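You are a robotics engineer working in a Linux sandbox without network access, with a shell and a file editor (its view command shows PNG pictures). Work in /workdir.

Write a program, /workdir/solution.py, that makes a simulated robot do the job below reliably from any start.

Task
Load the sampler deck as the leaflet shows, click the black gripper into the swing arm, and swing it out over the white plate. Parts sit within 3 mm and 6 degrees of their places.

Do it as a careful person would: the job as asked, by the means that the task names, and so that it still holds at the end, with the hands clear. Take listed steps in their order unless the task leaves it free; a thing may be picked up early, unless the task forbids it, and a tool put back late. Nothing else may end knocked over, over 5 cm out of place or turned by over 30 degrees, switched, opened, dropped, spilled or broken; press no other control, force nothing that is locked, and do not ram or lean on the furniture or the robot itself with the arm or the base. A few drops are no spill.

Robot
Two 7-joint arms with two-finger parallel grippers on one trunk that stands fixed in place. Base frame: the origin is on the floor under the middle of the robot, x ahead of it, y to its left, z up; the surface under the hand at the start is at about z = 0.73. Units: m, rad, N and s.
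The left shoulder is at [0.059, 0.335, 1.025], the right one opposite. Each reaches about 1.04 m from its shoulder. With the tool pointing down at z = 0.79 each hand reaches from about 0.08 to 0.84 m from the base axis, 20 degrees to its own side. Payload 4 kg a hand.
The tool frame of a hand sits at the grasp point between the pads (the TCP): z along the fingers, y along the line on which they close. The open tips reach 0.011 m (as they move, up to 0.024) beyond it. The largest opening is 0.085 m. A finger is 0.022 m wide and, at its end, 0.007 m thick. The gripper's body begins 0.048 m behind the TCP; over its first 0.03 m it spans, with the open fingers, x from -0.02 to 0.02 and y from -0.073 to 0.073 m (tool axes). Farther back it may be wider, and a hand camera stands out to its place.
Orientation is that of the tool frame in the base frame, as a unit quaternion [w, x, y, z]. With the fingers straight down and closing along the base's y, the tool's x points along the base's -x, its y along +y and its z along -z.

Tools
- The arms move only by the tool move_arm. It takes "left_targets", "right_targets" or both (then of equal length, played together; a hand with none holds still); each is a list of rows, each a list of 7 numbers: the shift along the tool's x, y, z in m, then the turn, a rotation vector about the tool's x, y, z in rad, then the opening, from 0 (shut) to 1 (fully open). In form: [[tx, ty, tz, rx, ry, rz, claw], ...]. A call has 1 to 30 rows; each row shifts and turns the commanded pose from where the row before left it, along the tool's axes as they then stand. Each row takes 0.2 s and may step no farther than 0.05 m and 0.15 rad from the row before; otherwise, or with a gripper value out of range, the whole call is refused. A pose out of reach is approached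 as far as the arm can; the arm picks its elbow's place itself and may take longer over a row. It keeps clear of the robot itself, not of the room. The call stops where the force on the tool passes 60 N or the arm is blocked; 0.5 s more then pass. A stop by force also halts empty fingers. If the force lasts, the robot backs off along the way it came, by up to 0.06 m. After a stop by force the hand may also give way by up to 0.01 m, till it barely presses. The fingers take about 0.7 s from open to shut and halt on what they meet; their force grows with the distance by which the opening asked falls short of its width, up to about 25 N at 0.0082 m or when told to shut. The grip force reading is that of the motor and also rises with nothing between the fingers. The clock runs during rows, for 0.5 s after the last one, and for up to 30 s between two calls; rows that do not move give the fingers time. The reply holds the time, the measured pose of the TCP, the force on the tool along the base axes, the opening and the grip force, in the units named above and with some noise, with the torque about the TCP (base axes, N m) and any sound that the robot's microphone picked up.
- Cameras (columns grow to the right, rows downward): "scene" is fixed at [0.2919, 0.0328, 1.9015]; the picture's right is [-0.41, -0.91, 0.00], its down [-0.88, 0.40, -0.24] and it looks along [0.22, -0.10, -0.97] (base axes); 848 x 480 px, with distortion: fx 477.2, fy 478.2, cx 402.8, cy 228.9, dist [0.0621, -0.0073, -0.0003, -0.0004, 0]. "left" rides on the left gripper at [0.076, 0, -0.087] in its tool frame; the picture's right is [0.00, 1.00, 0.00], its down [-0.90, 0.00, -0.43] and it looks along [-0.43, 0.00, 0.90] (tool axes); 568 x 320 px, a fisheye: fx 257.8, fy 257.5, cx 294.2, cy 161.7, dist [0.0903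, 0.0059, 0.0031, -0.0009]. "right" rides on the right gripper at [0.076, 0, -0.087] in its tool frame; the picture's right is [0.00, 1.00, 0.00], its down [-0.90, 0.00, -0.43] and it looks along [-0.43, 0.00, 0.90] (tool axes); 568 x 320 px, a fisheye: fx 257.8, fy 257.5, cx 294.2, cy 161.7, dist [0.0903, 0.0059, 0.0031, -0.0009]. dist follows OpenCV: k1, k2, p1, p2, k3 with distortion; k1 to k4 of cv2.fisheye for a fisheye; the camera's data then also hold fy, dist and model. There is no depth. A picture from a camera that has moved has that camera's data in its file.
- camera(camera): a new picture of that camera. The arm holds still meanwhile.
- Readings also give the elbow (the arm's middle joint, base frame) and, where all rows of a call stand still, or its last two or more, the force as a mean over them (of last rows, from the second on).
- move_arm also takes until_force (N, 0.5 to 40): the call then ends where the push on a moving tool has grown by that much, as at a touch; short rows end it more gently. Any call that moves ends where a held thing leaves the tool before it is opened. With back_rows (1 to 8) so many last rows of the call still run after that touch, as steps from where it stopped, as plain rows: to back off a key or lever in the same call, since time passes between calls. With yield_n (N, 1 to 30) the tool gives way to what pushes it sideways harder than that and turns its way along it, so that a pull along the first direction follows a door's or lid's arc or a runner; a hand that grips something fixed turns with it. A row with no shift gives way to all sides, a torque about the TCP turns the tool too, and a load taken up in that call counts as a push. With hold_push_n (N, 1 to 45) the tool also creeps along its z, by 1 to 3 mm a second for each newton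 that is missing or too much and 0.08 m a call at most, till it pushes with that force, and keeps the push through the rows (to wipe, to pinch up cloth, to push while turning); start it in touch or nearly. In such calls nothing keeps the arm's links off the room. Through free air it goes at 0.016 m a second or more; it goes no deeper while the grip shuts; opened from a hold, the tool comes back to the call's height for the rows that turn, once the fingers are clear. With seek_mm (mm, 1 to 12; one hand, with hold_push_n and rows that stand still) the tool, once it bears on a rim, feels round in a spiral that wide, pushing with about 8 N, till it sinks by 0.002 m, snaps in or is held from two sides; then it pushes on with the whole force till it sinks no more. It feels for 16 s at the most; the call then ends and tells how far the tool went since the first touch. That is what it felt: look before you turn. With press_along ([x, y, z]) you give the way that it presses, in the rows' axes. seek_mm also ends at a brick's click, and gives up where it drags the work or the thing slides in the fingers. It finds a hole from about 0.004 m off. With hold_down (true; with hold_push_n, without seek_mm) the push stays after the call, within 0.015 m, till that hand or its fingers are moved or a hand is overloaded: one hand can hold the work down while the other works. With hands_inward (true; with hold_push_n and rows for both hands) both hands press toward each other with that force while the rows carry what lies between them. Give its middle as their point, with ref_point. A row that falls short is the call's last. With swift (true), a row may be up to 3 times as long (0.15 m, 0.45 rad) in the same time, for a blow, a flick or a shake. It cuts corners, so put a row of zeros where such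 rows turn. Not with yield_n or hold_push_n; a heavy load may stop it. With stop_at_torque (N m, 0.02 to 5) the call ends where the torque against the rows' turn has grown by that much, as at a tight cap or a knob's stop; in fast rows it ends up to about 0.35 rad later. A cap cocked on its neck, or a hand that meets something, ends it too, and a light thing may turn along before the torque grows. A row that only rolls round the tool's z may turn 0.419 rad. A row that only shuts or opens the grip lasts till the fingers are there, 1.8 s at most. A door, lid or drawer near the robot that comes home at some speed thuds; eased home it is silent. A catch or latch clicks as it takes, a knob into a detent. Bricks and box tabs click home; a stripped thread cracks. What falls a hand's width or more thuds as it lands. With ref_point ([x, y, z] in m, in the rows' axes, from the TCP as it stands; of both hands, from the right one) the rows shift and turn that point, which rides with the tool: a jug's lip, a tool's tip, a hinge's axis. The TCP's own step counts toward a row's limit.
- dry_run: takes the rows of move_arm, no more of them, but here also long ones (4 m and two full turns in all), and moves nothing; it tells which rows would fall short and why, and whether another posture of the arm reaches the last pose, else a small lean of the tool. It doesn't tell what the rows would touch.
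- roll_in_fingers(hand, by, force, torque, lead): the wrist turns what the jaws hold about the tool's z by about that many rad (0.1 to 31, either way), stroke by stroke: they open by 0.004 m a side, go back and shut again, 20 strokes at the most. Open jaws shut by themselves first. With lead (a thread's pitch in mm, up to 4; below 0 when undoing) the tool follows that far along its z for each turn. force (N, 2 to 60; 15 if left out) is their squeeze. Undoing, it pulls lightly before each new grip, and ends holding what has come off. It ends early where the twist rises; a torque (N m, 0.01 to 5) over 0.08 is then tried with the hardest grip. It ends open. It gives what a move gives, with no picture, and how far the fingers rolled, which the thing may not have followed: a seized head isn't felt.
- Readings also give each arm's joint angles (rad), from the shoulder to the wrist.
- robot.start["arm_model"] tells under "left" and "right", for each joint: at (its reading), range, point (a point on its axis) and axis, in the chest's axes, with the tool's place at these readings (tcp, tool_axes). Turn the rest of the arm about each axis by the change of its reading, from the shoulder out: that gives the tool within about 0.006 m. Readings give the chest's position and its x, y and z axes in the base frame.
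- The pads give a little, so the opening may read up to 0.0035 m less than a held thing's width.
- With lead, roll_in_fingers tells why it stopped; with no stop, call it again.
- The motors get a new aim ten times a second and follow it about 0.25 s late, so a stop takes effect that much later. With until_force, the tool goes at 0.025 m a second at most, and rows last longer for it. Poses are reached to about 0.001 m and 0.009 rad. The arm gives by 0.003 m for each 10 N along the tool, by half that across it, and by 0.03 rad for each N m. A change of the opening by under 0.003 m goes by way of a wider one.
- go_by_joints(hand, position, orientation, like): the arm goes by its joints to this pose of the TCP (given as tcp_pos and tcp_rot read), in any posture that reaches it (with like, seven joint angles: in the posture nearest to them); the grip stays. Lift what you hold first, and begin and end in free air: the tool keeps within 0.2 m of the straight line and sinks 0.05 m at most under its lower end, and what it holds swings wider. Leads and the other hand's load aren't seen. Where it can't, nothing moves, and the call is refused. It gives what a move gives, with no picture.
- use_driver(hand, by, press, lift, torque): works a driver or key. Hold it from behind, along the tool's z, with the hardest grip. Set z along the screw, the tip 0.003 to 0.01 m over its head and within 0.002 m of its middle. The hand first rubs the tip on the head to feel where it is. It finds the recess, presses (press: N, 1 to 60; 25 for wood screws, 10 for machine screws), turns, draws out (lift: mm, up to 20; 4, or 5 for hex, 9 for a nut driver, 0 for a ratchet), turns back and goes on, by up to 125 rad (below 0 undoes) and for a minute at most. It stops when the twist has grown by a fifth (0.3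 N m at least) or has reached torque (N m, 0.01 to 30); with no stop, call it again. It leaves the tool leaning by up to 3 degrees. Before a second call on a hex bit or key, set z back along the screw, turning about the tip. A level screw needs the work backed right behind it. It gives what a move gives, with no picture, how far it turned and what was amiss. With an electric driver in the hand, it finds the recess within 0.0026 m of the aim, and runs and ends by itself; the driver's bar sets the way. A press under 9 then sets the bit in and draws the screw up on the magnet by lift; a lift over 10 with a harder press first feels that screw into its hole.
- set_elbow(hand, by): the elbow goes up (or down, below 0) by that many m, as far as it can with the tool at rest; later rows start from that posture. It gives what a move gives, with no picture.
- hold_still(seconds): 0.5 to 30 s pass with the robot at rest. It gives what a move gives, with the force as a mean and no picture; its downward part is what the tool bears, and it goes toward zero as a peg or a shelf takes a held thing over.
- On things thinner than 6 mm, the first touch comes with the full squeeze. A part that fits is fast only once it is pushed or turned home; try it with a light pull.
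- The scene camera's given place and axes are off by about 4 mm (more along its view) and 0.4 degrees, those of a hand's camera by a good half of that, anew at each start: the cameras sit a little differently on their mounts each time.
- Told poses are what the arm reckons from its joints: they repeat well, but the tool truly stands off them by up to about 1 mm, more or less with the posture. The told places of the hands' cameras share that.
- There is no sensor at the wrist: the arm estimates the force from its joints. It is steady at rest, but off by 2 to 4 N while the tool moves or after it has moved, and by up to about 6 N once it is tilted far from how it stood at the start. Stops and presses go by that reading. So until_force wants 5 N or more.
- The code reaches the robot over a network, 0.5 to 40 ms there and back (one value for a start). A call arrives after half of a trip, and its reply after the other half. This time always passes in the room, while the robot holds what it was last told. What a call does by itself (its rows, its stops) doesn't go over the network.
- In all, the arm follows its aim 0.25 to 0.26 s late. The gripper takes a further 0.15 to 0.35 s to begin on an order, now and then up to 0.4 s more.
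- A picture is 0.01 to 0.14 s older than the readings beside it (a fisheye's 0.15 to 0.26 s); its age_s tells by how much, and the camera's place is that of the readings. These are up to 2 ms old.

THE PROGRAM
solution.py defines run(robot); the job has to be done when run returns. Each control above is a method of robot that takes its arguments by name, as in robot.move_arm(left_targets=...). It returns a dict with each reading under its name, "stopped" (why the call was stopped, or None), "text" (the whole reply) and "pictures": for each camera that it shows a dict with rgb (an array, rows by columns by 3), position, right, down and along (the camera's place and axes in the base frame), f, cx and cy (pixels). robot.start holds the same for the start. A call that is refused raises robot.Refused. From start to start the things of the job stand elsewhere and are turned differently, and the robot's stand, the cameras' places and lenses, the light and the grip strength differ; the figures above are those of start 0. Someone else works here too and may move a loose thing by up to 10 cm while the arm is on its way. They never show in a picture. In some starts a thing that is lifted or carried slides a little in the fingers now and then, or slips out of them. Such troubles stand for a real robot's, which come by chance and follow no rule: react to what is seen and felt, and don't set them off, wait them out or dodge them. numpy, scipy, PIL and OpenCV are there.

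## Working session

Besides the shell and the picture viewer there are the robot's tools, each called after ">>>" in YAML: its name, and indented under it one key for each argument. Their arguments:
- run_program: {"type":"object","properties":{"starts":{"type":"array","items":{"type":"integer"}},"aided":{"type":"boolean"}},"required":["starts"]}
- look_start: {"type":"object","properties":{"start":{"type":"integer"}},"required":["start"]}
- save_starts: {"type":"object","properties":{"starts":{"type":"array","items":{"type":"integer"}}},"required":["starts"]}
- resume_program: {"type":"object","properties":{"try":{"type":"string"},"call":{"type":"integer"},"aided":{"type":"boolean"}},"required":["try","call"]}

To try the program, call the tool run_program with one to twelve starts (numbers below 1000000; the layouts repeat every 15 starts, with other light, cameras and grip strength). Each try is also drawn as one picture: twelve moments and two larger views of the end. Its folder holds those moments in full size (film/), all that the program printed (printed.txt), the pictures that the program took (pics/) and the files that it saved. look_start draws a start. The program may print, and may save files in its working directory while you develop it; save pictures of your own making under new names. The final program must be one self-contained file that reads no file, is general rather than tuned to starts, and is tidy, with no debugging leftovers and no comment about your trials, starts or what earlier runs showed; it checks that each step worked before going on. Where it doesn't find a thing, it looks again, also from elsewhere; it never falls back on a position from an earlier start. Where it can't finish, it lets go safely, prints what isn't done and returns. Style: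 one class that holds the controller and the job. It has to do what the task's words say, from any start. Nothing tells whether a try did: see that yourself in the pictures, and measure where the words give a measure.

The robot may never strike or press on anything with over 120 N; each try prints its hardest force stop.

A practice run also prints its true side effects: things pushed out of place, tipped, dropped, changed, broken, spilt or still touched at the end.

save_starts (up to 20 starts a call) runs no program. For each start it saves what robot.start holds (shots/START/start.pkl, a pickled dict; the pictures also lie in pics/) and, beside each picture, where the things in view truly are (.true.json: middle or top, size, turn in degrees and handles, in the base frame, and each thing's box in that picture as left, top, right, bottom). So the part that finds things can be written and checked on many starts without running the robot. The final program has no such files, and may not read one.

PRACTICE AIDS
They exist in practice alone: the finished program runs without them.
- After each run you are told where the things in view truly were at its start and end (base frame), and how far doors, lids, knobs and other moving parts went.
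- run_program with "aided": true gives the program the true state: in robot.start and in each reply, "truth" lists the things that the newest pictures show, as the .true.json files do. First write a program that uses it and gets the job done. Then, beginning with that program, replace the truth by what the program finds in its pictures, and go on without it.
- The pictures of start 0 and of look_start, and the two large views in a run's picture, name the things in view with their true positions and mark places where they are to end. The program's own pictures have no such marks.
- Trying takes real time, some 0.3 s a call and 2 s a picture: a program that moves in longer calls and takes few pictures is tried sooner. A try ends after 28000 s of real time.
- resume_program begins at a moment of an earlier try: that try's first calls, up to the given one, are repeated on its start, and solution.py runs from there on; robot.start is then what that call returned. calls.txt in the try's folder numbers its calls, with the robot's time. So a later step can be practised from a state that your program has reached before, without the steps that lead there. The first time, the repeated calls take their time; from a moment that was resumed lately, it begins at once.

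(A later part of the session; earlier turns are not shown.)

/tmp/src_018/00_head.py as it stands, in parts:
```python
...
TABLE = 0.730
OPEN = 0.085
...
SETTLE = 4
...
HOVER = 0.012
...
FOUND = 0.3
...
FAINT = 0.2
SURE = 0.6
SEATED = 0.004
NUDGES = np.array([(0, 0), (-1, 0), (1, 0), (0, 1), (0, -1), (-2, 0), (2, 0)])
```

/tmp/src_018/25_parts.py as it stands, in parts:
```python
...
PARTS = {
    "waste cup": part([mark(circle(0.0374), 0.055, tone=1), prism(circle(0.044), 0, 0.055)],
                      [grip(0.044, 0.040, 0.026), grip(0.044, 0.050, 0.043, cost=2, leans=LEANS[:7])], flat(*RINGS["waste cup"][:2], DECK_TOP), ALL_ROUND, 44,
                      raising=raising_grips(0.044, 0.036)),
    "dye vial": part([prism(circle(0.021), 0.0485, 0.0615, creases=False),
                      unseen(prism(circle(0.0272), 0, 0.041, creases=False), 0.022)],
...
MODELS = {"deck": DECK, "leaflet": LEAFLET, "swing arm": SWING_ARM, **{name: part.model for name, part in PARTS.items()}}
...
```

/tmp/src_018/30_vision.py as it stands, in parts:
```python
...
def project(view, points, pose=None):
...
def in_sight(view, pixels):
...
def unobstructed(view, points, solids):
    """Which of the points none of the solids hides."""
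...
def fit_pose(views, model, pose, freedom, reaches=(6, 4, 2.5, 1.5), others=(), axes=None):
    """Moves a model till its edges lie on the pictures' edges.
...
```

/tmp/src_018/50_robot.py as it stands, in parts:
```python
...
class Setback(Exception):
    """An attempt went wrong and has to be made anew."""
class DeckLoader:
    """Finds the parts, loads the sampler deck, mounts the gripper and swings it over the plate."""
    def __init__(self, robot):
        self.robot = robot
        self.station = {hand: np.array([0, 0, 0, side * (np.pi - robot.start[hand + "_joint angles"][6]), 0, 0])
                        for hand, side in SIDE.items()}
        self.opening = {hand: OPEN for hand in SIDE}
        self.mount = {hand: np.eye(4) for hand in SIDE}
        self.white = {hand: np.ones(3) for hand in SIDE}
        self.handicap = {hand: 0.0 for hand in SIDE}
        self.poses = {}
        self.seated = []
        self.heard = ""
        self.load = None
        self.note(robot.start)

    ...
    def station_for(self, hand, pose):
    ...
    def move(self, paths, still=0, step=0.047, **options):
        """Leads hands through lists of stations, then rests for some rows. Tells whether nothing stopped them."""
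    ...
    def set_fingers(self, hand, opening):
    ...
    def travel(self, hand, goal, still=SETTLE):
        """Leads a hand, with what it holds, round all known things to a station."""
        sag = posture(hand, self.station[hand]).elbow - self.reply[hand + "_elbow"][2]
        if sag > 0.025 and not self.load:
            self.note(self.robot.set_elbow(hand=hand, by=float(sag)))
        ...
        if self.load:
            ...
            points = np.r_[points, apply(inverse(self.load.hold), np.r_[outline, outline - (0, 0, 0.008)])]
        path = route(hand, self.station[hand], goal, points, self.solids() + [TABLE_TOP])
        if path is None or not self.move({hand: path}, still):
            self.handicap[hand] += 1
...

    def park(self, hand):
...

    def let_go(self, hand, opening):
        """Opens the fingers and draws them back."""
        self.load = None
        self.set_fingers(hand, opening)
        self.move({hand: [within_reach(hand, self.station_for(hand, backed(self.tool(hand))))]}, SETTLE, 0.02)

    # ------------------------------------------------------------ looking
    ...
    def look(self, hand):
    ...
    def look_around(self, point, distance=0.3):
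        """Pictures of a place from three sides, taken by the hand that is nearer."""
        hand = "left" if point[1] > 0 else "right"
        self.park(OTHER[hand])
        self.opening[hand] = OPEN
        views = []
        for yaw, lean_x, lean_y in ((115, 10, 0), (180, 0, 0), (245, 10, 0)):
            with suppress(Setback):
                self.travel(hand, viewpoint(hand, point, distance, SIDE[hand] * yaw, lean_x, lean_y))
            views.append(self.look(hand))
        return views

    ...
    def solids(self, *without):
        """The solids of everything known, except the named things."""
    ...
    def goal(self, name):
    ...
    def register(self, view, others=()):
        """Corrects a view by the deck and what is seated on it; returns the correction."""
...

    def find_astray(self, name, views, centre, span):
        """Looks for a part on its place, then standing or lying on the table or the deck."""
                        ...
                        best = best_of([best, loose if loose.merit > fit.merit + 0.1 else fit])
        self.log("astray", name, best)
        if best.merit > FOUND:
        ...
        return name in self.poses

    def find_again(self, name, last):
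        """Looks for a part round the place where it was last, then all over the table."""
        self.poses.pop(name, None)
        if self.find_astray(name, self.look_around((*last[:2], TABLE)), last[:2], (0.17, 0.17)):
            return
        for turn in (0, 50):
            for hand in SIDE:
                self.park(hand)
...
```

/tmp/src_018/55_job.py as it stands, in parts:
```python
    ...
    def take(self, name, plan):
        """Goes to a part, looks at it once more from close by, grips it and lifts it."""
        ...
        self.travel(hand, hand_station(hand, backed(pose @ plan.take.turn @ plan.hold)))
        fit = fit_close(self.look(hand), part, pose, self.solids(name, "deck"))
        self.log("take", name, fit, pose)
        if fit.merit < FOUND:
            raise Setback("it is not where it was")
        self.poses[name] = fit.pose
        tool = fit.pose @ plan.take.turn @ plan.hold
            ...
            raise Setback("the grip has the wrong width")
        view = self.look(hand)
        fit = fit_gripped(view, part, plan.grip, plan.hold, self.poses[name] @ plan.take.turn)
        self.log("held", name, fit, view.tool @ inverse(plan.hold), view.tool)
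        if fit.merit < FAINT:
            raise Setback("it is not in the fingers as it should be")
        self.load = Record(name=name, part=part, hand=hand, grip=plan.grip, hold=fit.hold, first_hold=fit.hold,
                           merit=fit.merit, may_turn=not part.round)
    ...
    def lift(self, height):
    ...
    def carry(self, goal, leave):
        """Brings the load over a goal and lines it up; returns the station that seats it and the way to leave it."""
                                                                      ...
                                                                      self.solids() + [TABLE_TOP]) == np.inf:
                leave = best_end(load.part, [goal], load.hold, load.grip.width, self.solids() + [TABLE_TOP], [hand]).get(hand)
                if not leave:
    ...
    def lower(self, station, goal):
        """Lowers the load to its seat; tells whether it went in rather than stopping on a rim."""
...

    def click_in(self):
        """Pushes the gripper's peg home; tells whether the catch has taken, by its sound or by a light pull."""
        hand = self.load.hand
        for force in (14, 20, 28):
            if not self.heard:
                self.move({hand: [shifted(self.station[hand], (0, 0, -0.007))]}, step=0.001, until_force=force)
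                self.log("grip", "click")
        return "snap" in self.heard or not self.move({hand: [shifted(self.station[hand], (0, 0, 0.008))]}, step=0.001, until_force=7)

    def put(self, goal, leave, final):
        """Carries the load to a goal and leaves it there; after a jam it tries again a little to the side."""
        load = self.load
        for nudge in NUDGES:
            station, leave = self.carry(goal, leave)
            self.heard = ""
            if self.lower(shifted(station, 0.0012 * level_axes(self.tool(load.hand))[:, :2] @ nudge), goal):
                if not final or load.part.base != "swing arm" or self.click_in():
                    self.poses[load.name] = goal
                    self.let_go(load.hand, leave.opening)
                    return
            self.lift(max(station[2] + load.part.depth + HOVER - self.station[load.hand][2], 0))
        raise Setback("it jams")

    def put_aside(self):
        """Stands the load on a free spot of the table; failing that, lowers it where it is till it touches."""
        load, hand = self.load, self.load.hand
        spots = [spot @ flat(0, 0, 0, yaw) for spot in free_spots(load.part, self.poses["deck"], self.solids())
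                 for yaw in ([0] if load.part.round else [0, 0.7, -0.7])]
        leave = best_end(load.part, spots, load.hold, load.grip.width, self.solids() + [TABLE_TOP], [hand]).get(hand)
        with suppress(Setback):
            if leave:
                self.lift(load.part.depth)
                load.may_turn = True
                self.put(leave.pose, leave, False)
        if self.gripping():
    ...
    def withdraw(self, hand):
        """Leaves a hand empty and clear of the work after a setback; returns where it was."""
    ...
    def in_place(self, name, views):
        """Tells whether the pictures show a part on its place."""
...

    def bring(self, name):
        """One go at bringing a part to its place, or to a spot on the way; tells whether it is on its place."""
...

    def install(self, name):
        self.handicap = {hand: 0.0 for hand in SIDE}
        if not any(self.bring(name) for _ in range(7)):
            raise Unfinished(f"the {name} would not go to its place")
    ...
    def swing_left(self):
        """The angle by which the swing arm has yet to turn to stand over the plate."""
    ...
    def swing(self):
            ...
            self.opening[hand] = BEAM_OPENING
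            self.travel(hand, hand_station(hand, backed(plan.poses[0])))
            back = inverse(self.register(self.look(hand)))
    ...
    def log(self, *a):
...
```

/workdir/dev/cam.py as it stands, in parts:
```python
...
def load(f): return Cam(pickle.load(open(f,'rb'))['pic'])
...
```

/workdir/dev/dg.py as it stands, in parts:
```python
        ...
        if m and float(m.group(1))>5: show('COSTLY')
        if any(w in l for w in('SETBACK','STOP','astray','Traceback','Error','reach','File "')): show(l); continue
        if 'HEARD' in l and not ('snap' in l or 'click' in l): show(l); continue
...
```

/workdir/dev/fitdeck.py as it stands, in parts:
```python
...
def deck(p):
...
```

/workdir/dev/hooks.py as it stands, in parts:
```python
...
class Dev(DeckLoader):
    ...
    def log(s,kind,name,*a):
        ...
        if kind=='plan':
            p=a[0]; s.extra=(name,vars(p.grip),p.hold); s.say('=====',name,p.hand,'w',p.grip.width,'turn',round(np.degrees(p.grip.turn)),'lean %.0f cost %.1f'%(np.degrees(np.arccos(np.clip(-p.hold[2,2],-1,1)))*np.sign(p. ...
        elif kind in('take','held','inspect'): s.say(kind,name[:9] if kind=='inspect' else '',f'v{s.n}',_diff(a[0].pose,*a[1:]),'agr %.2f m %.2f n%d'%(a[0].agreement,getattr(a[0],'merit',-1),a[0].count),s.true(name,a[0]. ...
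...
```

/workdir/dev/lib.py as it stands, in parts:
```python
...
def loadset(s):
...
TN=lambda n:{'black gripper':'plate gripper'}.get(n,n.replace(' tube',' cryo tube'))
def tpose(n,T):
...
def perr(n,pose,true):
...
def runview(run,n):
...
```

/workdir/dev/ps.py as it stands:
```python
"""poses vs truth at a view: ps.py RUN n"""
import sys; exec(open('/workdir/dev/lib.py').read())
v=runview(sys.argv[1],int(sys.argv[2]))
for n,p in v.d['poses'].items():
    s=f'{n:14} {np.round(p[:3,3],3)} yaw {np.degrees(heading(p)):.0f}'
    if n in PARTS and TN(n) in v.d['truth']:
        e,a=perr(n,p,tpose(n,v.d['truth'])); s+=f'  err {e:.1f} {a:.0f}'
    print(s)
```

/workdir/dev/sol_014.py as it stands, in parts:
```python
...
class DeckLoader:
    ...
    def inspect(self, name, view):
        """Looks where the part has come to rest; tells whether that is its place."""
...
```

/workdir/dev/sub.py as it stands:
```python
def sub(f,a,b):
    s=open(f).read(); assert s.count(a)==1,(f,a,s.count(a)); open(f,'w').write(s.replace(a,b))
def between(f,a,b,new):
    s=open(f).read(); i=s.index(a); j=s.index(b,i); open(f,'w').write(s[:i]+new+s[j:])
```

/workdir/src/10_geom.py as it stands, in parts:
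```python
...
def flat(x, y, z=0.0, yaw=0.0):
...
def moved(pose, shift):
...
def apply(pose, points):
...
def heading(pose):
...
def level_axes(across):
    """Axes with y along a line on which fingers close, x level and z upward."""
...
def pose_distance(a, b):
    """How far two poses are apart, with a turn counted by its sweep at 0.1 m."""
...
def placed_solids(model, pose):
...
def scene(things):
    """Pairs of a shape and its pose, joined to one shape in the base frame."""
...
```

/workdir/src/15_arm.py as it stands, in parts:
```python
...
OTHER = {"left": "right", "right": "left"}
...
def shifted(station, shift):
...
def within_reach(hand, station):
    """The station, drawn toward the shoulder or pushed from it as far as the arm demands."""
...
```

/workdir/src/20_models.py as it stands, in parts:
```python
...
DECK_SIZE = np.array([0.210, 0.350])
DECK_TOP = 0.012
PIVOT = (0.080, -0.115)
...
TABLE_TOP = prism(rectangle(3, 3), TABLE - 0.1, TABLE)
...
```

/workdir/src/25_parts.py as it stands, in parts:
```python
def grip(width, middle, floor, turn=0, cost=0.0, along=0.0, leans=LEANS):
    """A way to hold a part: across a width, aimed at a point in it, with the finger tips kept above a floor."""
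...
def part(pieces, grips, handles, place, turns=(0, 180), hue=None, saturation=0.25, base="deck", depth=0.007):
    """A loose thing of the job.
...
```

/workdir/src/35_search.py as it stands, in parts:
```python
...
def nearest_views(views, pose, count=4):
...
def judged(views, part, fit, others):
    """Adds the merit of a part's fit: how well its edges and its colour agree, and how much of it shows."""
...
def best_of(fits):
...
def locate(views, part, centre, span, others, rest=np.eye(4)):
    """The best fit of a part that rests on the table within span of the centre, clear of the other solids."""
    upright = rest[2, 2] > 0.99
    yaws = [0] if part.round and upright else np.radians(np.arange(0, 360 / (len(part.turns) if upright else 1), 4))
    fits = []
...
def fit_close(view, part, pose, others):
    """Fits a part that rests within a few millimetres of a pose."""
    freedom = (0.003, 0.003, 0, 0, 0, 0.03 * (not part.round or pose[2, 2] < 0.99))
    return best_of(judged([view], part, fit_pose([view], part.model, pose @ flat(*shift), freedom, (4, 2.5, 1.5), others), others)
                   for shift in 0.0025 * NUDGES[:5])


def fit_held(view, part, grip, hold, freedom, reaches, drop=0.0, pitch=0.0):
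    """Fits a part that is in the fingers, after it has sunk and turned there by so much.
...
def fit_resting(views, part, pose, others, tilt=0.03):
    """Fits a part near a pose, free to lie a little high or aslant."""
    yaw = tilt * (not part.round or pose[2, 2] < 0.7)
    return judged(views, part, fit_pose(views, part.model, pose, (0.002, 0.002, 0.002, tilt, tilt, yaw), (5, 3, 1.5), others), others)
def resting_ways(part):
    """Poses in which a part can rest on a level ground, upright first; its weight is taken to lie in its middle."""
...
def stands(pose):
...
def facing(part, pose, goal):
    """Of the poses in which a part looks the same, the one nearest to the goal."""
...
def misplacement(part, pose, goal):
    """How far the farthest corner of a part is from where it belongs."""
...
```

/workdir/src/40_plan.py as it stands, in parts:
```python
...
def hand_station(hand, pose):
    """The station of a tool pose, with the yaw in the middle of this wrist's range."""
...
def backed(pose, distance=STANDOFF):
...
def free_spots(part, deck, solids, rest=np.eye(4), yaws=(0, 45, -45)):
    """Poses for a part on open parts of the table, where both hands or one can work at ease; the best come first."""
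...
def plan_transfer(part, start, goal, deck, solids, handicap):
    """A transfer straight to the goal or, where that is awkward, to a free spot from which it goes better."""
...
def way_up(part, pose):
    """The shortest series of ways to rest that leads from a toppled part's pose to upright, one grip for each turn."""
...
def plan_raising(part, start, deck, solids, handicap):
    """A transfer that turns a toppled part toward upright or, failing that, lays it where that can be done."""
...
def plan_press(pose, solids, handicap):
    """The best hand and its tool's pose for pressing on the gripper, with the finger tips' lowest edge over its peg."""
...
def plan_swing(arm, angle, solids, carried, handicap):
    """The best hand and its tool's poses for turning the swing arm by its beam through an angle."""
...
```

```bash
cd /workdir && python - <<'E'
exec(open('dev/sub.py').read())
f='src/35_search.py'
sub(f,'''    upright = rest[2, 2] > 0.99
    yaws = [0] if part.round and upright else np.radians(np.arange(0, 360 / (len(part.turns) if upright else 1), 4))''','''    alike = len(part.turns) if abs(rest[2, 2]) > 0.99 else 1
    yaws = [0] if alike > 2 else np.radians(np.arange(0, 360 / alike, 4))''')
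sub(f,'''0.03 * (not part.round or pose[2, 2] < 0.99))
    return best_of(judged([view], part, fit_pose([view], part.model, pose @ flat(*shift), freedom, (4, 2.5, 1.5), others), others)
                   for shift in 0.0025 * NUDGES[:5])''','''0.03 * (not part.round or not stands(pose)))
    fits = (fit_pose([view], part.model, flat(*shift) @ pose, freedom, (4, 2.5, 1.5), others) for shift in 0.0025 * NUDGES[:5])
    return best_of(judged([view], part, fit, others) for fit in fits)''')
sub(f,'(not part.round or pose[2, 2] < 0.7)','(not part.round or not stands(pose))')
E
cat > dev/t22.py <<'E'
"""merit of loose parts in passing pictures: true place vs displaced"""
from lib import *
rng=np.random.default_rng(0); out=[]
for run in sorted(sum((glob.glob(f'/workdir/runs/{p}*') for p in sys.argv[2:]),[])):
    run=os.path.basename(run); L=open(f'/workdir/runs/{run}/log.txt').read()
    import re
    for n in map(int,re.findall(r'(?:take |inspect.{10}) v(\d+)',L)):
        v=runview(run,n); d=DeckLoader.__new__(DeckLoader); d.poses=v.d['poses']
        for name,p in PARTS.items():
            if name not in d.poses or name in v.d['seated'] or name==v.d['extra'][0] or TN(name) not in v.d['truth']: continue
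            pose=d.poses[name]; dist=np.linalg.norm(pose[:3,3]-v.pose[:3,3])
            if dist>0.42: continue
            others=d.solids(name,'deck'); pts=apply(pose,p.points)
            share=np.mean(in_sight(v,project(v,pts))&unobstructed(v,pts,others))
            if share<0.5: continue
            err=perr(name,pose,tpose(name,v.d['truth']))[0]
            a=rng.uniform(0,7); q=moved(pose,(.06*np.cos(a),.06*np.sin(a),0))
            f=fit_close(v,p,pose,others); g=fit_close(v,p,q,others)
            out.append((run,n,name,dist,share,err,f.merit,f.count,g.merit if g.count>15 else np.nan))
pickle.dump(out,open(f'/tmp/t22_{sys.argv[1]}.pkl','wb'))
E
cd dev; (timeout 560 python t22.py a 018 &  timeout 560 python t22.py b 016 017_start4[234]; wait); python - <<'E'
import pickle,numpy as np
R=sum((pickle.load(open(f'/tmp/t22_{k}.pkl','rb')) for k in 'ab'),[])
print(len(R))
for dmax,sh in ((.25,.9),(.3,.9),(.35,.9),(.42,.9),(.3,.7),(.42,.7)):
    S=[r for r in R if r[3]<dmax and r[4]>sh and r[5]<6]; m=np.array([r[6] for r in S]); g=np.array([r[8] for r in S])
    print(dmax,sh,len(S),'true pct',np.percentile(m,[0,1,3,10,50]).round(2),'false',np.nanpercentile(g,[50,75,90,97]).round(2))
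for r in R:
    if r[4]>.7 and (r[6]<0.25 or r[5]>6): print(r[0],r[1],r[2],*np.round(r[3:8],2))
E
```

```text
372
0.25 0.9 48 true pct [0.29 0.39 0.51 0.59 0.71] false [0.03 0.07 0.1  0.18]
0.3 0.9 118 true pct [0.29 0.38 0.51 0.57 0.68] false [0.03 0.07 0.12 0.18]
0.35 0.9 196 true pct [0.29 0.4  0.5  0.57 0.68] false [0.04 0.1  0.17 0.25]
0.42 0.9 247 true pct [0.29 0.36 0.5  0.57 0.69] false [0.05 0.11 0.18 0.25]
0.3 0.7 151 true pct [0.29 0.37 0.5  0.56 0.67] false [0.03 0.1  0.16 0.29]
0.42 0.7 313 true pct [0.29 0.36 0.45 0.56 0.68] false [0.06 0.12 0.19 0.28]
018_start46 17 plate cover 0.26 1.0 432.96 0.06 132.0
018_start48 50 black gripper 0.33 0.96 82.35 0.01 192.0
```

```bash
cd /workdir && python - <<'E'
exec(open('dev/sub.py').read())
f='src/35_search.py'
sub(f,'def fit_held(','''def is_gone(view, part, pose, others):
    """Tells whether a picture shows a place clearly, and no part there."""
    points = apply(pose, part.points)
    shown = np.mean(in_sight(view, project(view, points)) & unobstructed(view, points, others))
    near = np.linalg.norm((pose - view.pose)[:3, 3]) < 0.42
    return near and shown > 0.7 and fit_close(view, part, pose, others).merit < FAINT


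def fit_held(''')
f='src/50_robot.py'
sub(f,'''        self.seated = []
''','''        self.seated = []
        self.doubts = {name: 0 for name in PARTS}
        self.strays = []
''')
sub(f,'self.solids() + [TABLE_TOP])\n        if path','self.solids() + [TABLE_TOP], 0 if self.load else CRUISE)\n        if path')
sub(f,'''        self.park(OTHER[hand])
        self.opening[hand] = OPEN
''','''        with suppress(Setback):
            self.park(OTHER[hand])
        self.opening[hand] = OPEN
''')
between(f,'    def find_astray','        self.log("astray"','''    def notice_strays(self, view):
        """Notes the loose parts that have left their places in a picture; tells whether there are any."""
        for name in PARTS:
            if name in self.poses and name not in self.seated + self.strays and self.doubts[name] < 3:
                if is_gone(view, PARTS[name], self.poses[name], self.solids(name, "deck")):
                    self.log("note", name, "STRAY")
                    self.doubts[name] += 1
                    self.strays.append(name)
        return bool(self.strays)

    def find_astray(self, name, views, centre, span):
        """Looks for a part on its place, then standing or lying on the table or the deck."""
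        part, others = PARTS[name], self.solids()
        best = fit_resting(nearest_views(views, self.goal(name)), part, self.goal(name), self.solids("deck"))
        for rest in resting_ways(part):
            for level, area in ((0, (centre, span)), (DECK_TOP, (self.poses["deck"][:2, 3], DECK_SIZE / 2))):
                if best.merit < SURE and (stands(rest) or way_up(part, rest)):
                    fit = locate(views, part, *area, others, moved(rest, (0, 0, level)))
                    if fit.merit > 0:
                        loose = fit_resting(nearest_views(views, fit.pose), part, fit.pose, self.solids("deck"), 0.06)
                        fit = loose if loose.merit > fit.merit + 0.1 else fit
                        fit.merit *= 1 if stands(rest) else 0.8
                        best = best_of([best, fit])
''')
between(f,'    def find_again','        for turn in (0, 50)','''    def find_again(self, name, last):
        """Looks for a part round the place where it was last, then all over the table."""
        self.strays = [other for other in self.strays if other != name]
        self.poses.pop(name, None)
        if self.find_astray(name, self.look_around((*last[:2], TABLE)), last[:2], (0.17, 0.17)):
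            return
''')
f='src/55_job.py'
sub(f,'''        fit = fit_close(self.look(hand), part, pose, self.solids(name, "deck"))
        self.log("take", name, fit, pose)
        if fit.merit < FOUND:
            raise Setback("it is not where it was")
''','''        view = self.look(hand)
        fit = fit_close(view, part, pose, self.solids(name, "deck"))
        self.log("take", name, fit, pose)
        if fit.merit < FOUND or self.notice_strays(view):
            raise Setback("things are not where they were")
''')
sub(f,'''        if fit.merit < FAINT:
            raise Setback("it is not in the fingers as it should be")''','''        if fit.merit < FAINT / 2:
            raise Setback("it is not in the fingers as it should be")''')
between(f,'    def click_in','    def put_aside','''    def click_in(self):
        """Presses the gripper's peg home with the finger tips, harder each time, till the catch is heard to take."""
        plan = plan_press(self.poses["black gripper"], self.solids("black gripper"), self.handicap)
        if not plan:
            raise Setback("it can't be pressed")
        hand = plan.hand
        self.park(OTHER[hand])
        self.set_fingers(hand, 0)
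        self.travel(hand, hand_station(hand, backed(plan.tool, 0.05)))
        tool = inverse(self.register(self.look(hand), self.solids("deck", "swing arm", *self.seated))) @ plan.tool
        self.move({hand: [self.station_for(hand, moved(tool, (0, 0, 0.008)))]}, step=0.01)
        for force in (15, 15, 22):
            if "snap" not in self.heard:
                self.move({hand: [self.station_for(hand, moved(tool, (0, 0, -0.012)))]}, step=0.002, until_force=force)
                self.log("grip", "click")
        self.let_go(hand, 0.03, 0)
        return hand

    def put(self, goal, leave, final):
        """Carries the load to a goal and leaves it there; after a jam it tries again a little to the side."""
        load = self.load
        for nudge in NUDGES:
            station, leave = self.carry(goal, leave)
            self.heard = ""
            if self.lower(shifted(station, 0.0012 * level_axes(self.tool(load.hand)[:3, 1])[:, :2] @ nudge), goal):
                self.poses[load.name] = goal
                self.let_go(load.hand, leave.opening)
                return
            self.lift(max(station[2] + load.part.depth + HOVER - self.station[load.hand][2], 0))
            if final and pose_distance(load.hold, load.first_hold) > 0.004:
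                break
        raise Setback("it jams")

''')
sub(f,'''        self.let_go(hand, 0.03, 0)
        return hand
''','''        self.draw_back(hand)
        return hand
''')
sub('src/50_robot.py','''    def let_go(self, hand, opening):
        """Opens the fingers and draws them back."""
        self.load = None
        self.set_fingers(hand, opening)
        self.move({hand: [within_reach(hand, self.station_for(hand, backed(self.tool(hand))))]}, SETTLE, 0.02)
''','''    def draw_back(self, hand):
        self.move({hand: [within_reach(hand, self.station_for(hand, backed(self.tool(hand))))]}, SETTLE, 0.02)

    def let_go(self, hand, opening):
        self.load = None
        self.set_fingers(hand, opening)
        self.draw_back(hand)
''')
between(f,'        spots = [spot @','        leave = best_end','''        spots = free_spots(load.part, self.poses["deck"], self.solids(), yaws=range(0, 360, 45))
''')
between(f,'    def bring','    def install','''    def transfer(self, name, plan):
        """Carries out a plan for a part; tells whether the part is then seen on its place."""
        self.take(name, plan)
        self.put(plan.leave.pose, plan.leave, plan.final)
        if not plan.final:
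            return False
        hand = plan.hand if self.is_fast(name) else self.click_in()
        view = self.look(hand)
        self.register(view, placed_solids(PARTS[name].model, self.goal(name)))
        if not self.in_place(name, [view]):
            raise Setback("it is not seen on its place")
        self.notice_strays(view)
        return True

    def is_fast(self, name):
        """Tells whether a part that was just put on its place needs no click or has made it."""
        return PARTS[name].base != "swing arm" or "snap" in self.heard

    def bring(self, name):
        """One go at bringing a part to its place, or to a spot on the way; tells whether it is on its place."""
        while self.strays:
            self.find_again(self.strays[0], self.poses[self.strays[0]][:3, 3])
        part, start, solids = PARTS[name], self.poses[name], self.solids(name)
        if stands(start):
            plan = plan_transfer(part, start, self.goal(name), self.poses["deck"], solids, self.handicap)
        else:
            plan = plan_raising(part, start, self.poses["deck"], solids, self.handicap)
        last = start[:3, 3]
        if plan.hand:
            self.log("plan", name, plan)
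            try:
                return self.transfer(name, plan) and self.is_fast(name)
            except Setback as setback:
                self.log("note", name, "SETBACK", setback)
                last = self.withdraw(plan.hand)
        self.find_again(name, self.poses[name][:3, 3] if name in self.poses else last)
        if misplacement(part, self.poses[name], self.goal(name)) > SEATED:
            return False
        self.poses[name] = facing(part, self.poses[name], self.goal(name))
        return self.is_fast(name)

''')
sub(f,'for _ in range(7)):','for _ in range(9)):')
sub(f,'self.travel(hand, hand_station(hand, backed(plan.poses[0])))','self.travel(hand, within_reach(hand, hand_station(hand, backed(plan.poses[0]))))')
sub('dev/hooks.py',"'turn',round(np.degrees(p.grip.turn))","'turn',round(np.degrees(heading(p.grip.aim))),'final' if p.final else 'RELAY'")
sub('dev/dg.py',"('SETBACK','STOP',","('SETBACK','STRAY','RELAY','STOP',")
E
./build.sh dev/hooks.py && python - <<'E'
exec(open('/workdir/dev/lib.py').read())
H={'left':0,'right':0}
for s in range(15):
    d=loadset(s); P={'deck':d.deck,'swing arm':d.deck@flat(*PIVOT,0,-np.pi/2)}; T=d.truth['deck leaflet']
    P['leaflet']=flat(*T['centre'][:2],TABLE,np.radians(T['yaw']+90))@flat(-.0965,0)
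    for n,p in PARTS.items(): P[n]=P[p.base]@p.place
    D=DeckLoader.__new__(DeckLoader); D.poses=P
    q=plan_press(P['black gripper'],D.solids('black gripper'),H)
    carried = scene([(MODELS[name], P[name]) for name in ("swing arm", "black gripper")]).solids
    w=plan_swing(P['swing arm'],D.swing_left()-0.015,D.solids("swing arm", "black gripper"),carried,H)
    print(s,d.deck[:2,3].round(3),'press',q.hand,'%.1f'%q.cost,np.degrees(hand_station(q.hand,q.tool)[3:]).round(),'swing',w.hand,'%.1f'%w.cost,np.degrees(hand_station(w.hand,w.poses[0])[3:]).round())
E
```

```text
1677 solution.py
0 [ 0.625 -0.061] press right 1.8 [-270.    0.   10.] swing right 1.0 [-90.  -0.  -0.]
1 [ 0.575 -0.009] press right 1.5 [-90.  -0.  10.] swing right 0.9 [-90.   0.  -0.]
2 [ 0.574 -0.06 ] press right 1.5 [-270.    0.   10.] swing right 0.9 [-90.  -0.  -0.]
3 [ 0.625 -0.061] press right 1.8 [-270.   -0.   10.] swing right 1.0 [-90.   0.  -0.]
4 [ 0.625 -0.009] press right 1.9 [-270.    0.   10.] swing right 1.0 [-90.   0.  10.]
5 [0.575 0.14 ] press right 1.7 [-270.   -0.   10.] swing right 1.0 [-90.  -0.  10.]
6 [ 0.626 -0.01 ] press right 1.9 [-270.   -0.   10.] swing right 1.0 [-90.  -0.  10.]
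7 [ 0.575 -0.01 ] press right 1.5 [-270.    0.   10.] swing right 0.9 [-90.  -0.  -0.]
8 [ 0.575 -0.059] press right 1.5 [-270.    0.   10.] swing right 0.9 [-90.  -0.  -0.]
9 [0.575 0.041] press right 1.5 [-270.   -0.   10.] swing right 0.9 [-90.   0.  -0.]
10 [ 0.675 -0.16 ] press right 3.3 [-180.   10.   -0.] swing right 1.7 [-90.  -0.  -0.]
11 [ 0.575 -0.109] press right 1.5 [-270.   -0.   10.] swing right 0.9 [-90.   0.  -0.]
12 [ 0.575 -0.16 ] press right 1.5 [-270.   -0.   10.] swing right 0.9 [-90.   0.  -0.]
13 [ 0.576 -0.06 ] press right 1.5 [-90.  -0.  10.] swing right 0.9 [-90.   0.  -0.]
14 [ 0.575 -0.16 ] press right 1.5 [-270.   -0.   10.] swing right 0.9 [-90.   0.  -0.]
```

>>> run_program:
  starts: [40,41,45,46,47,48]
  aided: true

```text
start 40: the program ran to its end; ended at 456 s after 242 calls; force stops 0; side effects: none; picture: runs/021_start40/film.png
truly, at the start (base frame, m): tip rack middle [0.5, 0.181, 0.757], turned 40.0 degrees; tube block middle [0.407, -0.03, 0.745], turned -2.0 degrees; blue trough middle [0.752, 0.263, 0.751], turned 89.0 degrees; orange trough middle [0.603, 0.102, 0.751], turned -178.0 degrees; assay plate middle [0.752, -0.493, 0.739], turned -105.0 degrees; plate cover middle [0.901, -0.475, 0.741], turned 10.0 degrees; dye vial middle [0.52, -0.49, 0.761], turned -151.0 degrees; waste cup middle [0.689, -0.391, 0.757], turned -14.0 degrees; red cryo tube middle [0.479, -0.063, 0.762], turned -52.0 degrees; yellow cryo tube middle [0.965, 0.161, 0.762], turned -171.0 degrees; green cryo tube middle [0.717, 0.203, 0.762], turned -75.0 degrees; purple cryo tube middle [0.759, 0.154, 0.762], turned 122.0 degrees; plate gripper middle [0.47, -0.143, 0.782], turned 105.0 degrees; blue fitting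 middle [0.461, 0.418, 0.736], turned 0.0 degrees; white fitting middle [0.387, 0.418, 0.736], turned 0.0 degrees; yellow fitting middle [0.424, 0.43, 0.736], turned 0.0 degrees
truly, at the end (base frame, m): tip rack middle [0.645, -0.025, 0.769], turned 90.0 degrees; tube block middle [0.645, -0.094, 0.757], turned 90.0 degrees; blue trough middle [0.645, -0.15, 0.763], turned 90.0 degrees; orange trough middle [0.645, -0.202, 0.763], turned 90.0 degrees; assay plate middle [0.645, -0.275, 0.751], turned -90.0 degrees; plate cover middle [0.645, -0.275, 0.763], turned 90.0 degrees; dye vial middle [0.748, -0.12, 0.773], turned -121.0 degrees; waste cup middle [0.746, -0.036, 0.77], turned 31.0 degrees; red cryo tube middle [0.605, -0.094, 0.778], turned -112.0 degrees; yellow cryo tube middle [0.632, -0.094, 0.778], turned -156.0 degrees; green cryo tube middle [0.658, -0.093, 0.778], turned -121.0 degrees; purple cryo tube middle [0.686, -0.094, 0.778], turned 138.0 degrees; plate gripper middle [0.66, -0.275, 0.832], turned 0.0 degrees; yellow fitting middle [0.424, 0.43, 0.736], turned 0.0 degrees; red fitting middle [0.35, 0.43, 0.736], turned 0.0 degrees; white fitting middle [0.387, 0.418, 0.736], turned 0.0 degrees
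truly, parts that move: swing arm turns from 0 (shut) to 90 (open) degrees: 0 at the start, 0 to 90 on the way, 90 at the end
The deck is loaded and the gripper is swung out over the plate.

start 41: the program ran to its end; ended at 479 s after 242 calls; force stops 0; side effects: none; picture: runs/021_start41/film.png
truly, at the start (base frame, m): tip rack middle [0.623, 0.186, 0.757], turned -41.0 degrees; tube block middle [0.491, 0.152, 0.745], turned -87.0 degrees; blue trough middle [0.291, -0.05, 0.751], turned 1.0 degrees; orange trough middle [0.551, 0.321, 0.751], turned -99.0 degrees; assay plate middle [0.393, -0.173, 0.739], turned -6.0 degrees; plate cover middle [0.567, -0.372, 0.741], turned -96.0 degrees; dye vial middle [0.871, -0.453, 0.761], turned -68.0 degrees; waste cup middle [0.746, -0.532, 0.757], turned 160.0 degrees; red cryo tube middle [0.813, 0.17, 0.762], turned 152.0 degrees; yellow cryo tube middle [0.708, -0.101, 0.762], turned -106.0 degrees; green cryo tube middle [0.806, 0.248, 0.762], turned -3.0 degrees; purple cryo tube middle [0.714, -0.051, 0.762], turned -123.0 degrees; plate gripper middle [0.646, -0.46, 0.782], turned -94.0 degrees; swing arm middle [0.655, -0.25, 0.849], turned to 0.0 degrees (shut 0.0, open 90.0); roller middle [0.495, -0.551, 0.742], turned -90.0 degrees; roller middle [0.495, -0.593, 0.742], turned -90.0 degrees
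truly, at the end (base frame, m): tip rack middle [0.545, 0.025, 0.769], turned -90.0 degrees; tube block middle [0.545, -0.044, 0.757], turned -90.0 degrees; blue trough middle [0.545, -0.1, 0.763], turned -90.0 degrees; orange trough middle [0.545, -0.152, 0.763], turned -90.0 degrees; assay plate middle [0.545, -0.225, 0.751], turned -90.0 degrees; plate cover middle [0.546, -0.226, 0.763], turned -90.0 degrees; dye vial middle [0.647, -0.069, 0.773], turned -8.0 degrees; waste cup middle [0.648, 0.015, 0.77], turned -140.0 degrees; red cryo tube middle [0.504, -0.044, 0.778], turned 167.0 degrees; yellow cryo tube middle [0.531, -0.044, 0.778], turned -107.0 degrees; green cryo tube middle [0.558, -0.044, 0.778], turned -3.0 degrees; purple cryo tube middle [0.586, -0.044, 0.778], turned -108.0 degrees; plate gripper middle [0.56, -0.225, 0.832], turned 0.0 degrees; roller middle [0.495, -0.551, 0.742], turned -90.0 degrees; roller middle [0.495, -0.593, 0.742], turned -90.0 degrees; green fitting middle [0.398, 0.48, 0.736], turned 0.0 degrees
truly, parts that move: swing arm turns from 0 (shut) to 90 (open) degrees: 0 at the start, 0 to 90 on the way, 90 at the end
The deck is loaded and the gripper is swung out over the plate.

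start 45: the program ran to its end; ended at 463 s after 240 calls; force stops 0; side effects: none; picture: runs/021_start45/film.png
truly, at the start (base frame, m): tip rack middle [0.479, 0.197, 0.757], turned 39.0 degrees; tube block middle [0.406, -0.037, 0.745], turned -43.0 degrees; blue trough middle [0.559, 0.398, 0.751], turned -135.0 degrees; orange trough middle [0.64, 0.257, 0.751], turned -64.0 degrees; assay plate middle [0.498, -0.441, 0.739], turned -98.0 degrees; plate cover middle [0.68, -0.322, 0.741], turned -118.0 degrees; dye vial middle [0.72, -0.433, 0.761], turned 23.0 degrees; waste cup middle [0.927, -0.39, 0.757], turned 35.0 degrees; red cryo tube middle [0.885, 0.189, 0.762], turned 45.0 degrees; yellow cryo tube middle [0.837, 0.199, 0.762], turned 163.0 degrees; green cryo tube middle [0.629, 0.152, 0.762], turned -175.0 degrees; purple cryo tube middle [0.669, 0.18, 0.762], turned 117.0 degrees; plate gripper middle [0.463, -0.205, 0.782], turned 50.0 degrees; swing arm middle [0.705, -0.2, 0.849], turned to 0.0 degrees (shut 0.0, open 90.0); cryo tube stand middle [0.79, 0.225, 0.742], turned -90.0 degrees
truly, at the end (base frame, m): tip rack middle [0.595, 0.075, 0.769], turned 90.0 degrees; tube block middle [0.595, 0.006, 0.757], turned 90.0 degrees; blue trough middle [0.595, -0.05, 0.763], turned 90.0 degrees; orange trough middle [0.595, -0.102, 0.763], turned -90.0 degrees; assay plate middle [0.595, -0.175, 0.751], turned -90.0 degrees; plate cover middle [0.595, -0.175, 0.763], turned -91.0 degrees; dye vial middle [0.697, -0.019, 0.773], turned 68.0 degrees; waste cup middle [0.697, 0.066, 0.77], turned 5.0 degrees; red cryo tube middle [0.555, 0.007, 0.778], turned 61.0 degrees; yellow cryo tube middle [0.582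, 0.006, 0.778], turned 177.0 degrees; green cryo tube middle [0.609, 0.006, 0.778], turned -145.0 degrees; purple cryo tube middle [0.636, 0.006, 0.778], turned 27.0 degrees; plate gripper middle [0.61, -0.175, 0.832], turned 0.0 degrees; blue fitting middle [0.411, 0.518, 0.736], turned 0.0 degrees; green fitting middle [0.448, 0.53, 0.736], turned 0.0 degrees; yellow fitting middle [0.374, 0.53, 0.736], turned 0.0 degrees
truly, parts that move: swing arm turns from 0 (shut) to 90 (open) degrees: 0 at the start, 0 to 90 on the way, 90 at the end
The deck is loaded and the gripper is swung out over the plate.

start 46: the program ran to its end; ended at 475 s after 243 calls; force stops 0; side effects: none; picture: runs/021_start46/film.png
truly, at the start (base frame, m): tip rack middle [0.568, 0.345, 0.757], turned -164.0 degrees; tube block middle [0.638, 0.2, 0.745], turned 90.0 degrees; blue trough middle [0.66, 0.336, 0.751], turned -174.0 degrees; orange trough middle [0.391, 0.046, 0.751], turned 6.0 degrees; assay plate middle [0.667, -0.288, 0.739], turned -89.0 degrees; plate cover middle [0.428, -0.356, 0.741], turned 142.0 degrees; dye vial middle [0.445, -0.114, 0.761], turned 0.0 degrees; waste cup middle [0.786, -0.314, 0.757], turned -100.0 degrees; red cryo tube middle [0.732, 0.382, 0.762], turned 159.0 degrees; yellow cryo tube middle [0.829, 0.224, 0.762], turned -14.0 degrees; green cryo tube middle [0.716, -0.073, 0.762], turned 163.0 degrees; purple cryo tube middle [0.716, 0.092, 0.762], turned -14.0 degrees; plate gripper middle [0.349, -0.14, 0.782], turned -140.0 degrees; cryo tube stand middle [0.74, 0.275, 0.742], turned -90.0 degrees; swing arm middle [0.655, -0.15, 0.849], turned to 0.0 degrees (shut 0.0, open 90.0); green fitting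 middle [0.398, 0.58, 0.736], turned 0.0 degrees
truly, at the end (base frame, m): tip rack middle [0.545, 0.125, 0.769], turned -90.0 degrees; tube block middle [0.545, 0.056, 0.757], turned 90.0 degrees; blue trough middle [0.545, 0.0, 0.763], turned -90.0 degrees; orange trough middle [0.545, -0.052, 0.763], turned 90.0 degrees; assay plate middle [0.545, -0.125, 0.751], turned -90.0 degrees; plate cover middle [0.545, -0.125, 0.763], turned 90.0 degrees; dye vial middle [0.647, 0.03, 0.773], turned 89.0 degrees; waste cup middle [0.647, 0.115, 0.77], turned -86.0 degrees; red cryo tube middle [0.504, 0.056, 0.778], turned 159.0 degrees; yellow cryo tube middle [0.532, 0.056, 0.778], turned 31.0 degrees; green cryo tube middle [0.559, 0.056, 0.778], turned 163.0 degrees; purple cryo tube middle [0.586, 0.057, 0.778], turned -90.0 degrees; plate gripper middle [0.56, -0.125, 0.832], turned 0.0 degrees; green fitting middle [0.398, 0.58, 0.736], turned 0.0 degrees; roller middle [0.495, -0.535, 0.742], turned -90.0 degrees; yellow fitting middle [0.324, 0.58, 0.736], turned 0.0 degrees
truly, parts that move: swing arm turns from 0 (shut) to 90 (open) degrees: 0 at the start, 0 to 90 on the way, 90 at the end
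The deck is loaded and the gripper is swung out over the plate.

start 47: the program ran to its end; ended at 708 s after 341 calls; force stops 0; side effects: none; picture: runs/021_start47/film.png
truly, at the start (base frame, m): tip rack middle [0.372, -0.025, 0.757], turned -58.0 degrees; tube block middle [0.45, 0.284, 0.745], turned -14.0 degrees; blue trough middle [0.624, 0.201, 0.751], turned 94.0 degrees; orange trough middle [0.359, 0.107, 0.751], turned 99.0 degrees; assay plate middle [0.569, -0.402, 0.739], turned -155.0 degrees; plate cover middle [0.718, -0.366, 0.741], turned 117.0 degrees; dye vial middle [0.601, -0.27, 0.761], turned -124.0 degrees; waste cup middle [0.878, -0.356, 0.757], turned -150.0 degrees; red cryo tube middle [0.619, 0.264, 0.762], turned -170.0 degrees; yellow cryo tube middle [0.669, 0.288, 0.762], turned 115.0 degrees; green cryo tube middle [0.797, 0.356, 0.762], turned -89.0 degrees; purple cryo tube middle [0.447, 0.149, 0.762], turned 66.0 degrees; plate gripper middle [0.468, -0.243, 0.782], turned -142.0 degrees; swing arm middle [0.655, -0.2, 0.849], turned to 0.0 degrees (shut 0.0, open 90.0); cryo tube stand middle [0.74, 0.225, 0.742], turned -90.0 degrees
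truly, at the end (base frame, m): tip rack middle [0.545, 0.075, 0.769], turned 90.0 degrees; tube block middle [0.545, 0.006, 0.757], turned 90.0 degrees; blue trough middle [0.545, -0.049, 0.763], turned -90.0 degrees; orange trough middle [0.545, -0.102, 0.763], turned 90.0 degrees; assay plate middle [0.545, -0.175, 0.751], turned -90.0 degrees; plate cover middle [0.545, -0.174, 0.763], turned 90.0 degrees; dye vial middle [0.647, -0.021, 0.773], turned -153.0 degrees; waste cup middle [0.647, 0.065, 0.77], turned 165.0 degrees; red cryo tube middle [0.505, 0.006, 0.778], turned -170.0 degrees; yellow cryo tube middle [0.532, 0.007, 0.778], turned 115.0 degrees; green cryo tube middle [0.559, 0.006, 0.778], turned -90.0 degrees; purple cryo tube middle [0.586, 0.006, 0.778], turned 6.0 degrees; plate gripper middle [0.67, -0.258, 0.766], turned -90.0 degrees; green fitting middle [0.398, 0.53, 0.736], turned 0.0 degrees; blue fitting middle [0.361, 0.518, 0.736], turned 0.0 degrees; roller middle [0.495, -0.543, 0.742], turned -90.0 degrees
truly, parts that move: swing arm turns from 0 (shut) to 90 (open) degrees: 0 at the start, 0 to 0 on the way, -0 at the end
Stopped: the black gripper was lost. Not done: black gripper, swinging the arm out.

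start 48: the program ran to its end; ended at 513 s after 256 calls; force stops 0; side effects: none; picture: runs/021_start48/film.png
truly, at the start (base frame, m): tip rack middle [0.593, 0.283, 0.757], turned 85.0 degrees; tube block middle [0.65, 0.162, 0.745], turned 85.0 degrees; blue trough middle [0.429, 0.201, 0.751], turned 178.0 degrees; orange trough middle [0.699, 0.284, 0.751], turned -148.0 degrees; assay plate middle [0.632, -0.296, 0.739], turned -106.0 degrees; plate cover middle [0.822, -0.362, 0.741], turned -64.0 degrees; dye vial middle [0.645, -0.416, 0.761], turned -13.0 degrees; waste cup middle [0.836, -0.457, 0.757], turned 95.0 degrees; red cryo tube middle [0.457, 0.34, 0.762], turned 52.0 degrees; yellow cryo tube middle [0.93, 0.173, 0.762], turned -180.0 degrees; green cryo tube middle [0.435, 0.094, 0.762], turned 50.0 degrees; purple cryo tube middle [0.51, 0.319, 0.762], turned 100.0 degrees; plate gripper middle [0.428, -0.053, 0.782], turned -101.0 degrees; swing arm middle [0.705, -0.2, 0.849], turned to 0.0 degrees (shut 0.0, open 90.0)
truly, at the end (base frame, m): tip rack middle [0.595, 0.075, 0.769], turned 90.0 degrees; tube block middle [0.595, 0.006, 0.757], turned 90.0 degrees; blue trough middle [0.595, -0.05, 0.763], turned 90.0 degrees; orange trough middle [0.595, -0.102, 0.763], turned 90.0 degrees; assay plate middle [0.595, -0.175, 0.751], turned -90.0 degrees; plate cover middle [0.595, -0.175, 0.763], turned -90.0 degrees; dye vial middle [0.697, -0.019, 0.773], turned 108.0 degrees; waste cup middle [0.697, 0.065, 0.77], turned 154.0 degrees; red cryo tube middle [0.554, 0.007, 0.778], turned 172.0 degrees; yellow cryo tube middle [0.582, 0.006, 0.778], turned 135.0 degrees; green cryo tube middle [0.608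, 0.006, 0.778], turned 170.0 degrees; purple cryo tube middle [0.636, 0.005, 0.778], turned 39.0 degrees; plate gripper middle [0.61, -0.175, 0.832], turned 0.0 degrees; blue fitting middle [0.411, 0.518, 0.736], turned 0.0 degrees; green fitting middle [0.448, 0.53, 0.736], turned 0.0 degrees; yellow fitting middle [0.374, 0.53, 0.736], turned 0.0 degrees
truly, parts that move: swing arm turns from 0 (shut) to 90 (open) degrees: 0 at the start, 0 to 90 on the way, 90 at the end
The deck is loaded and the gripper is swung out over the plate.
```

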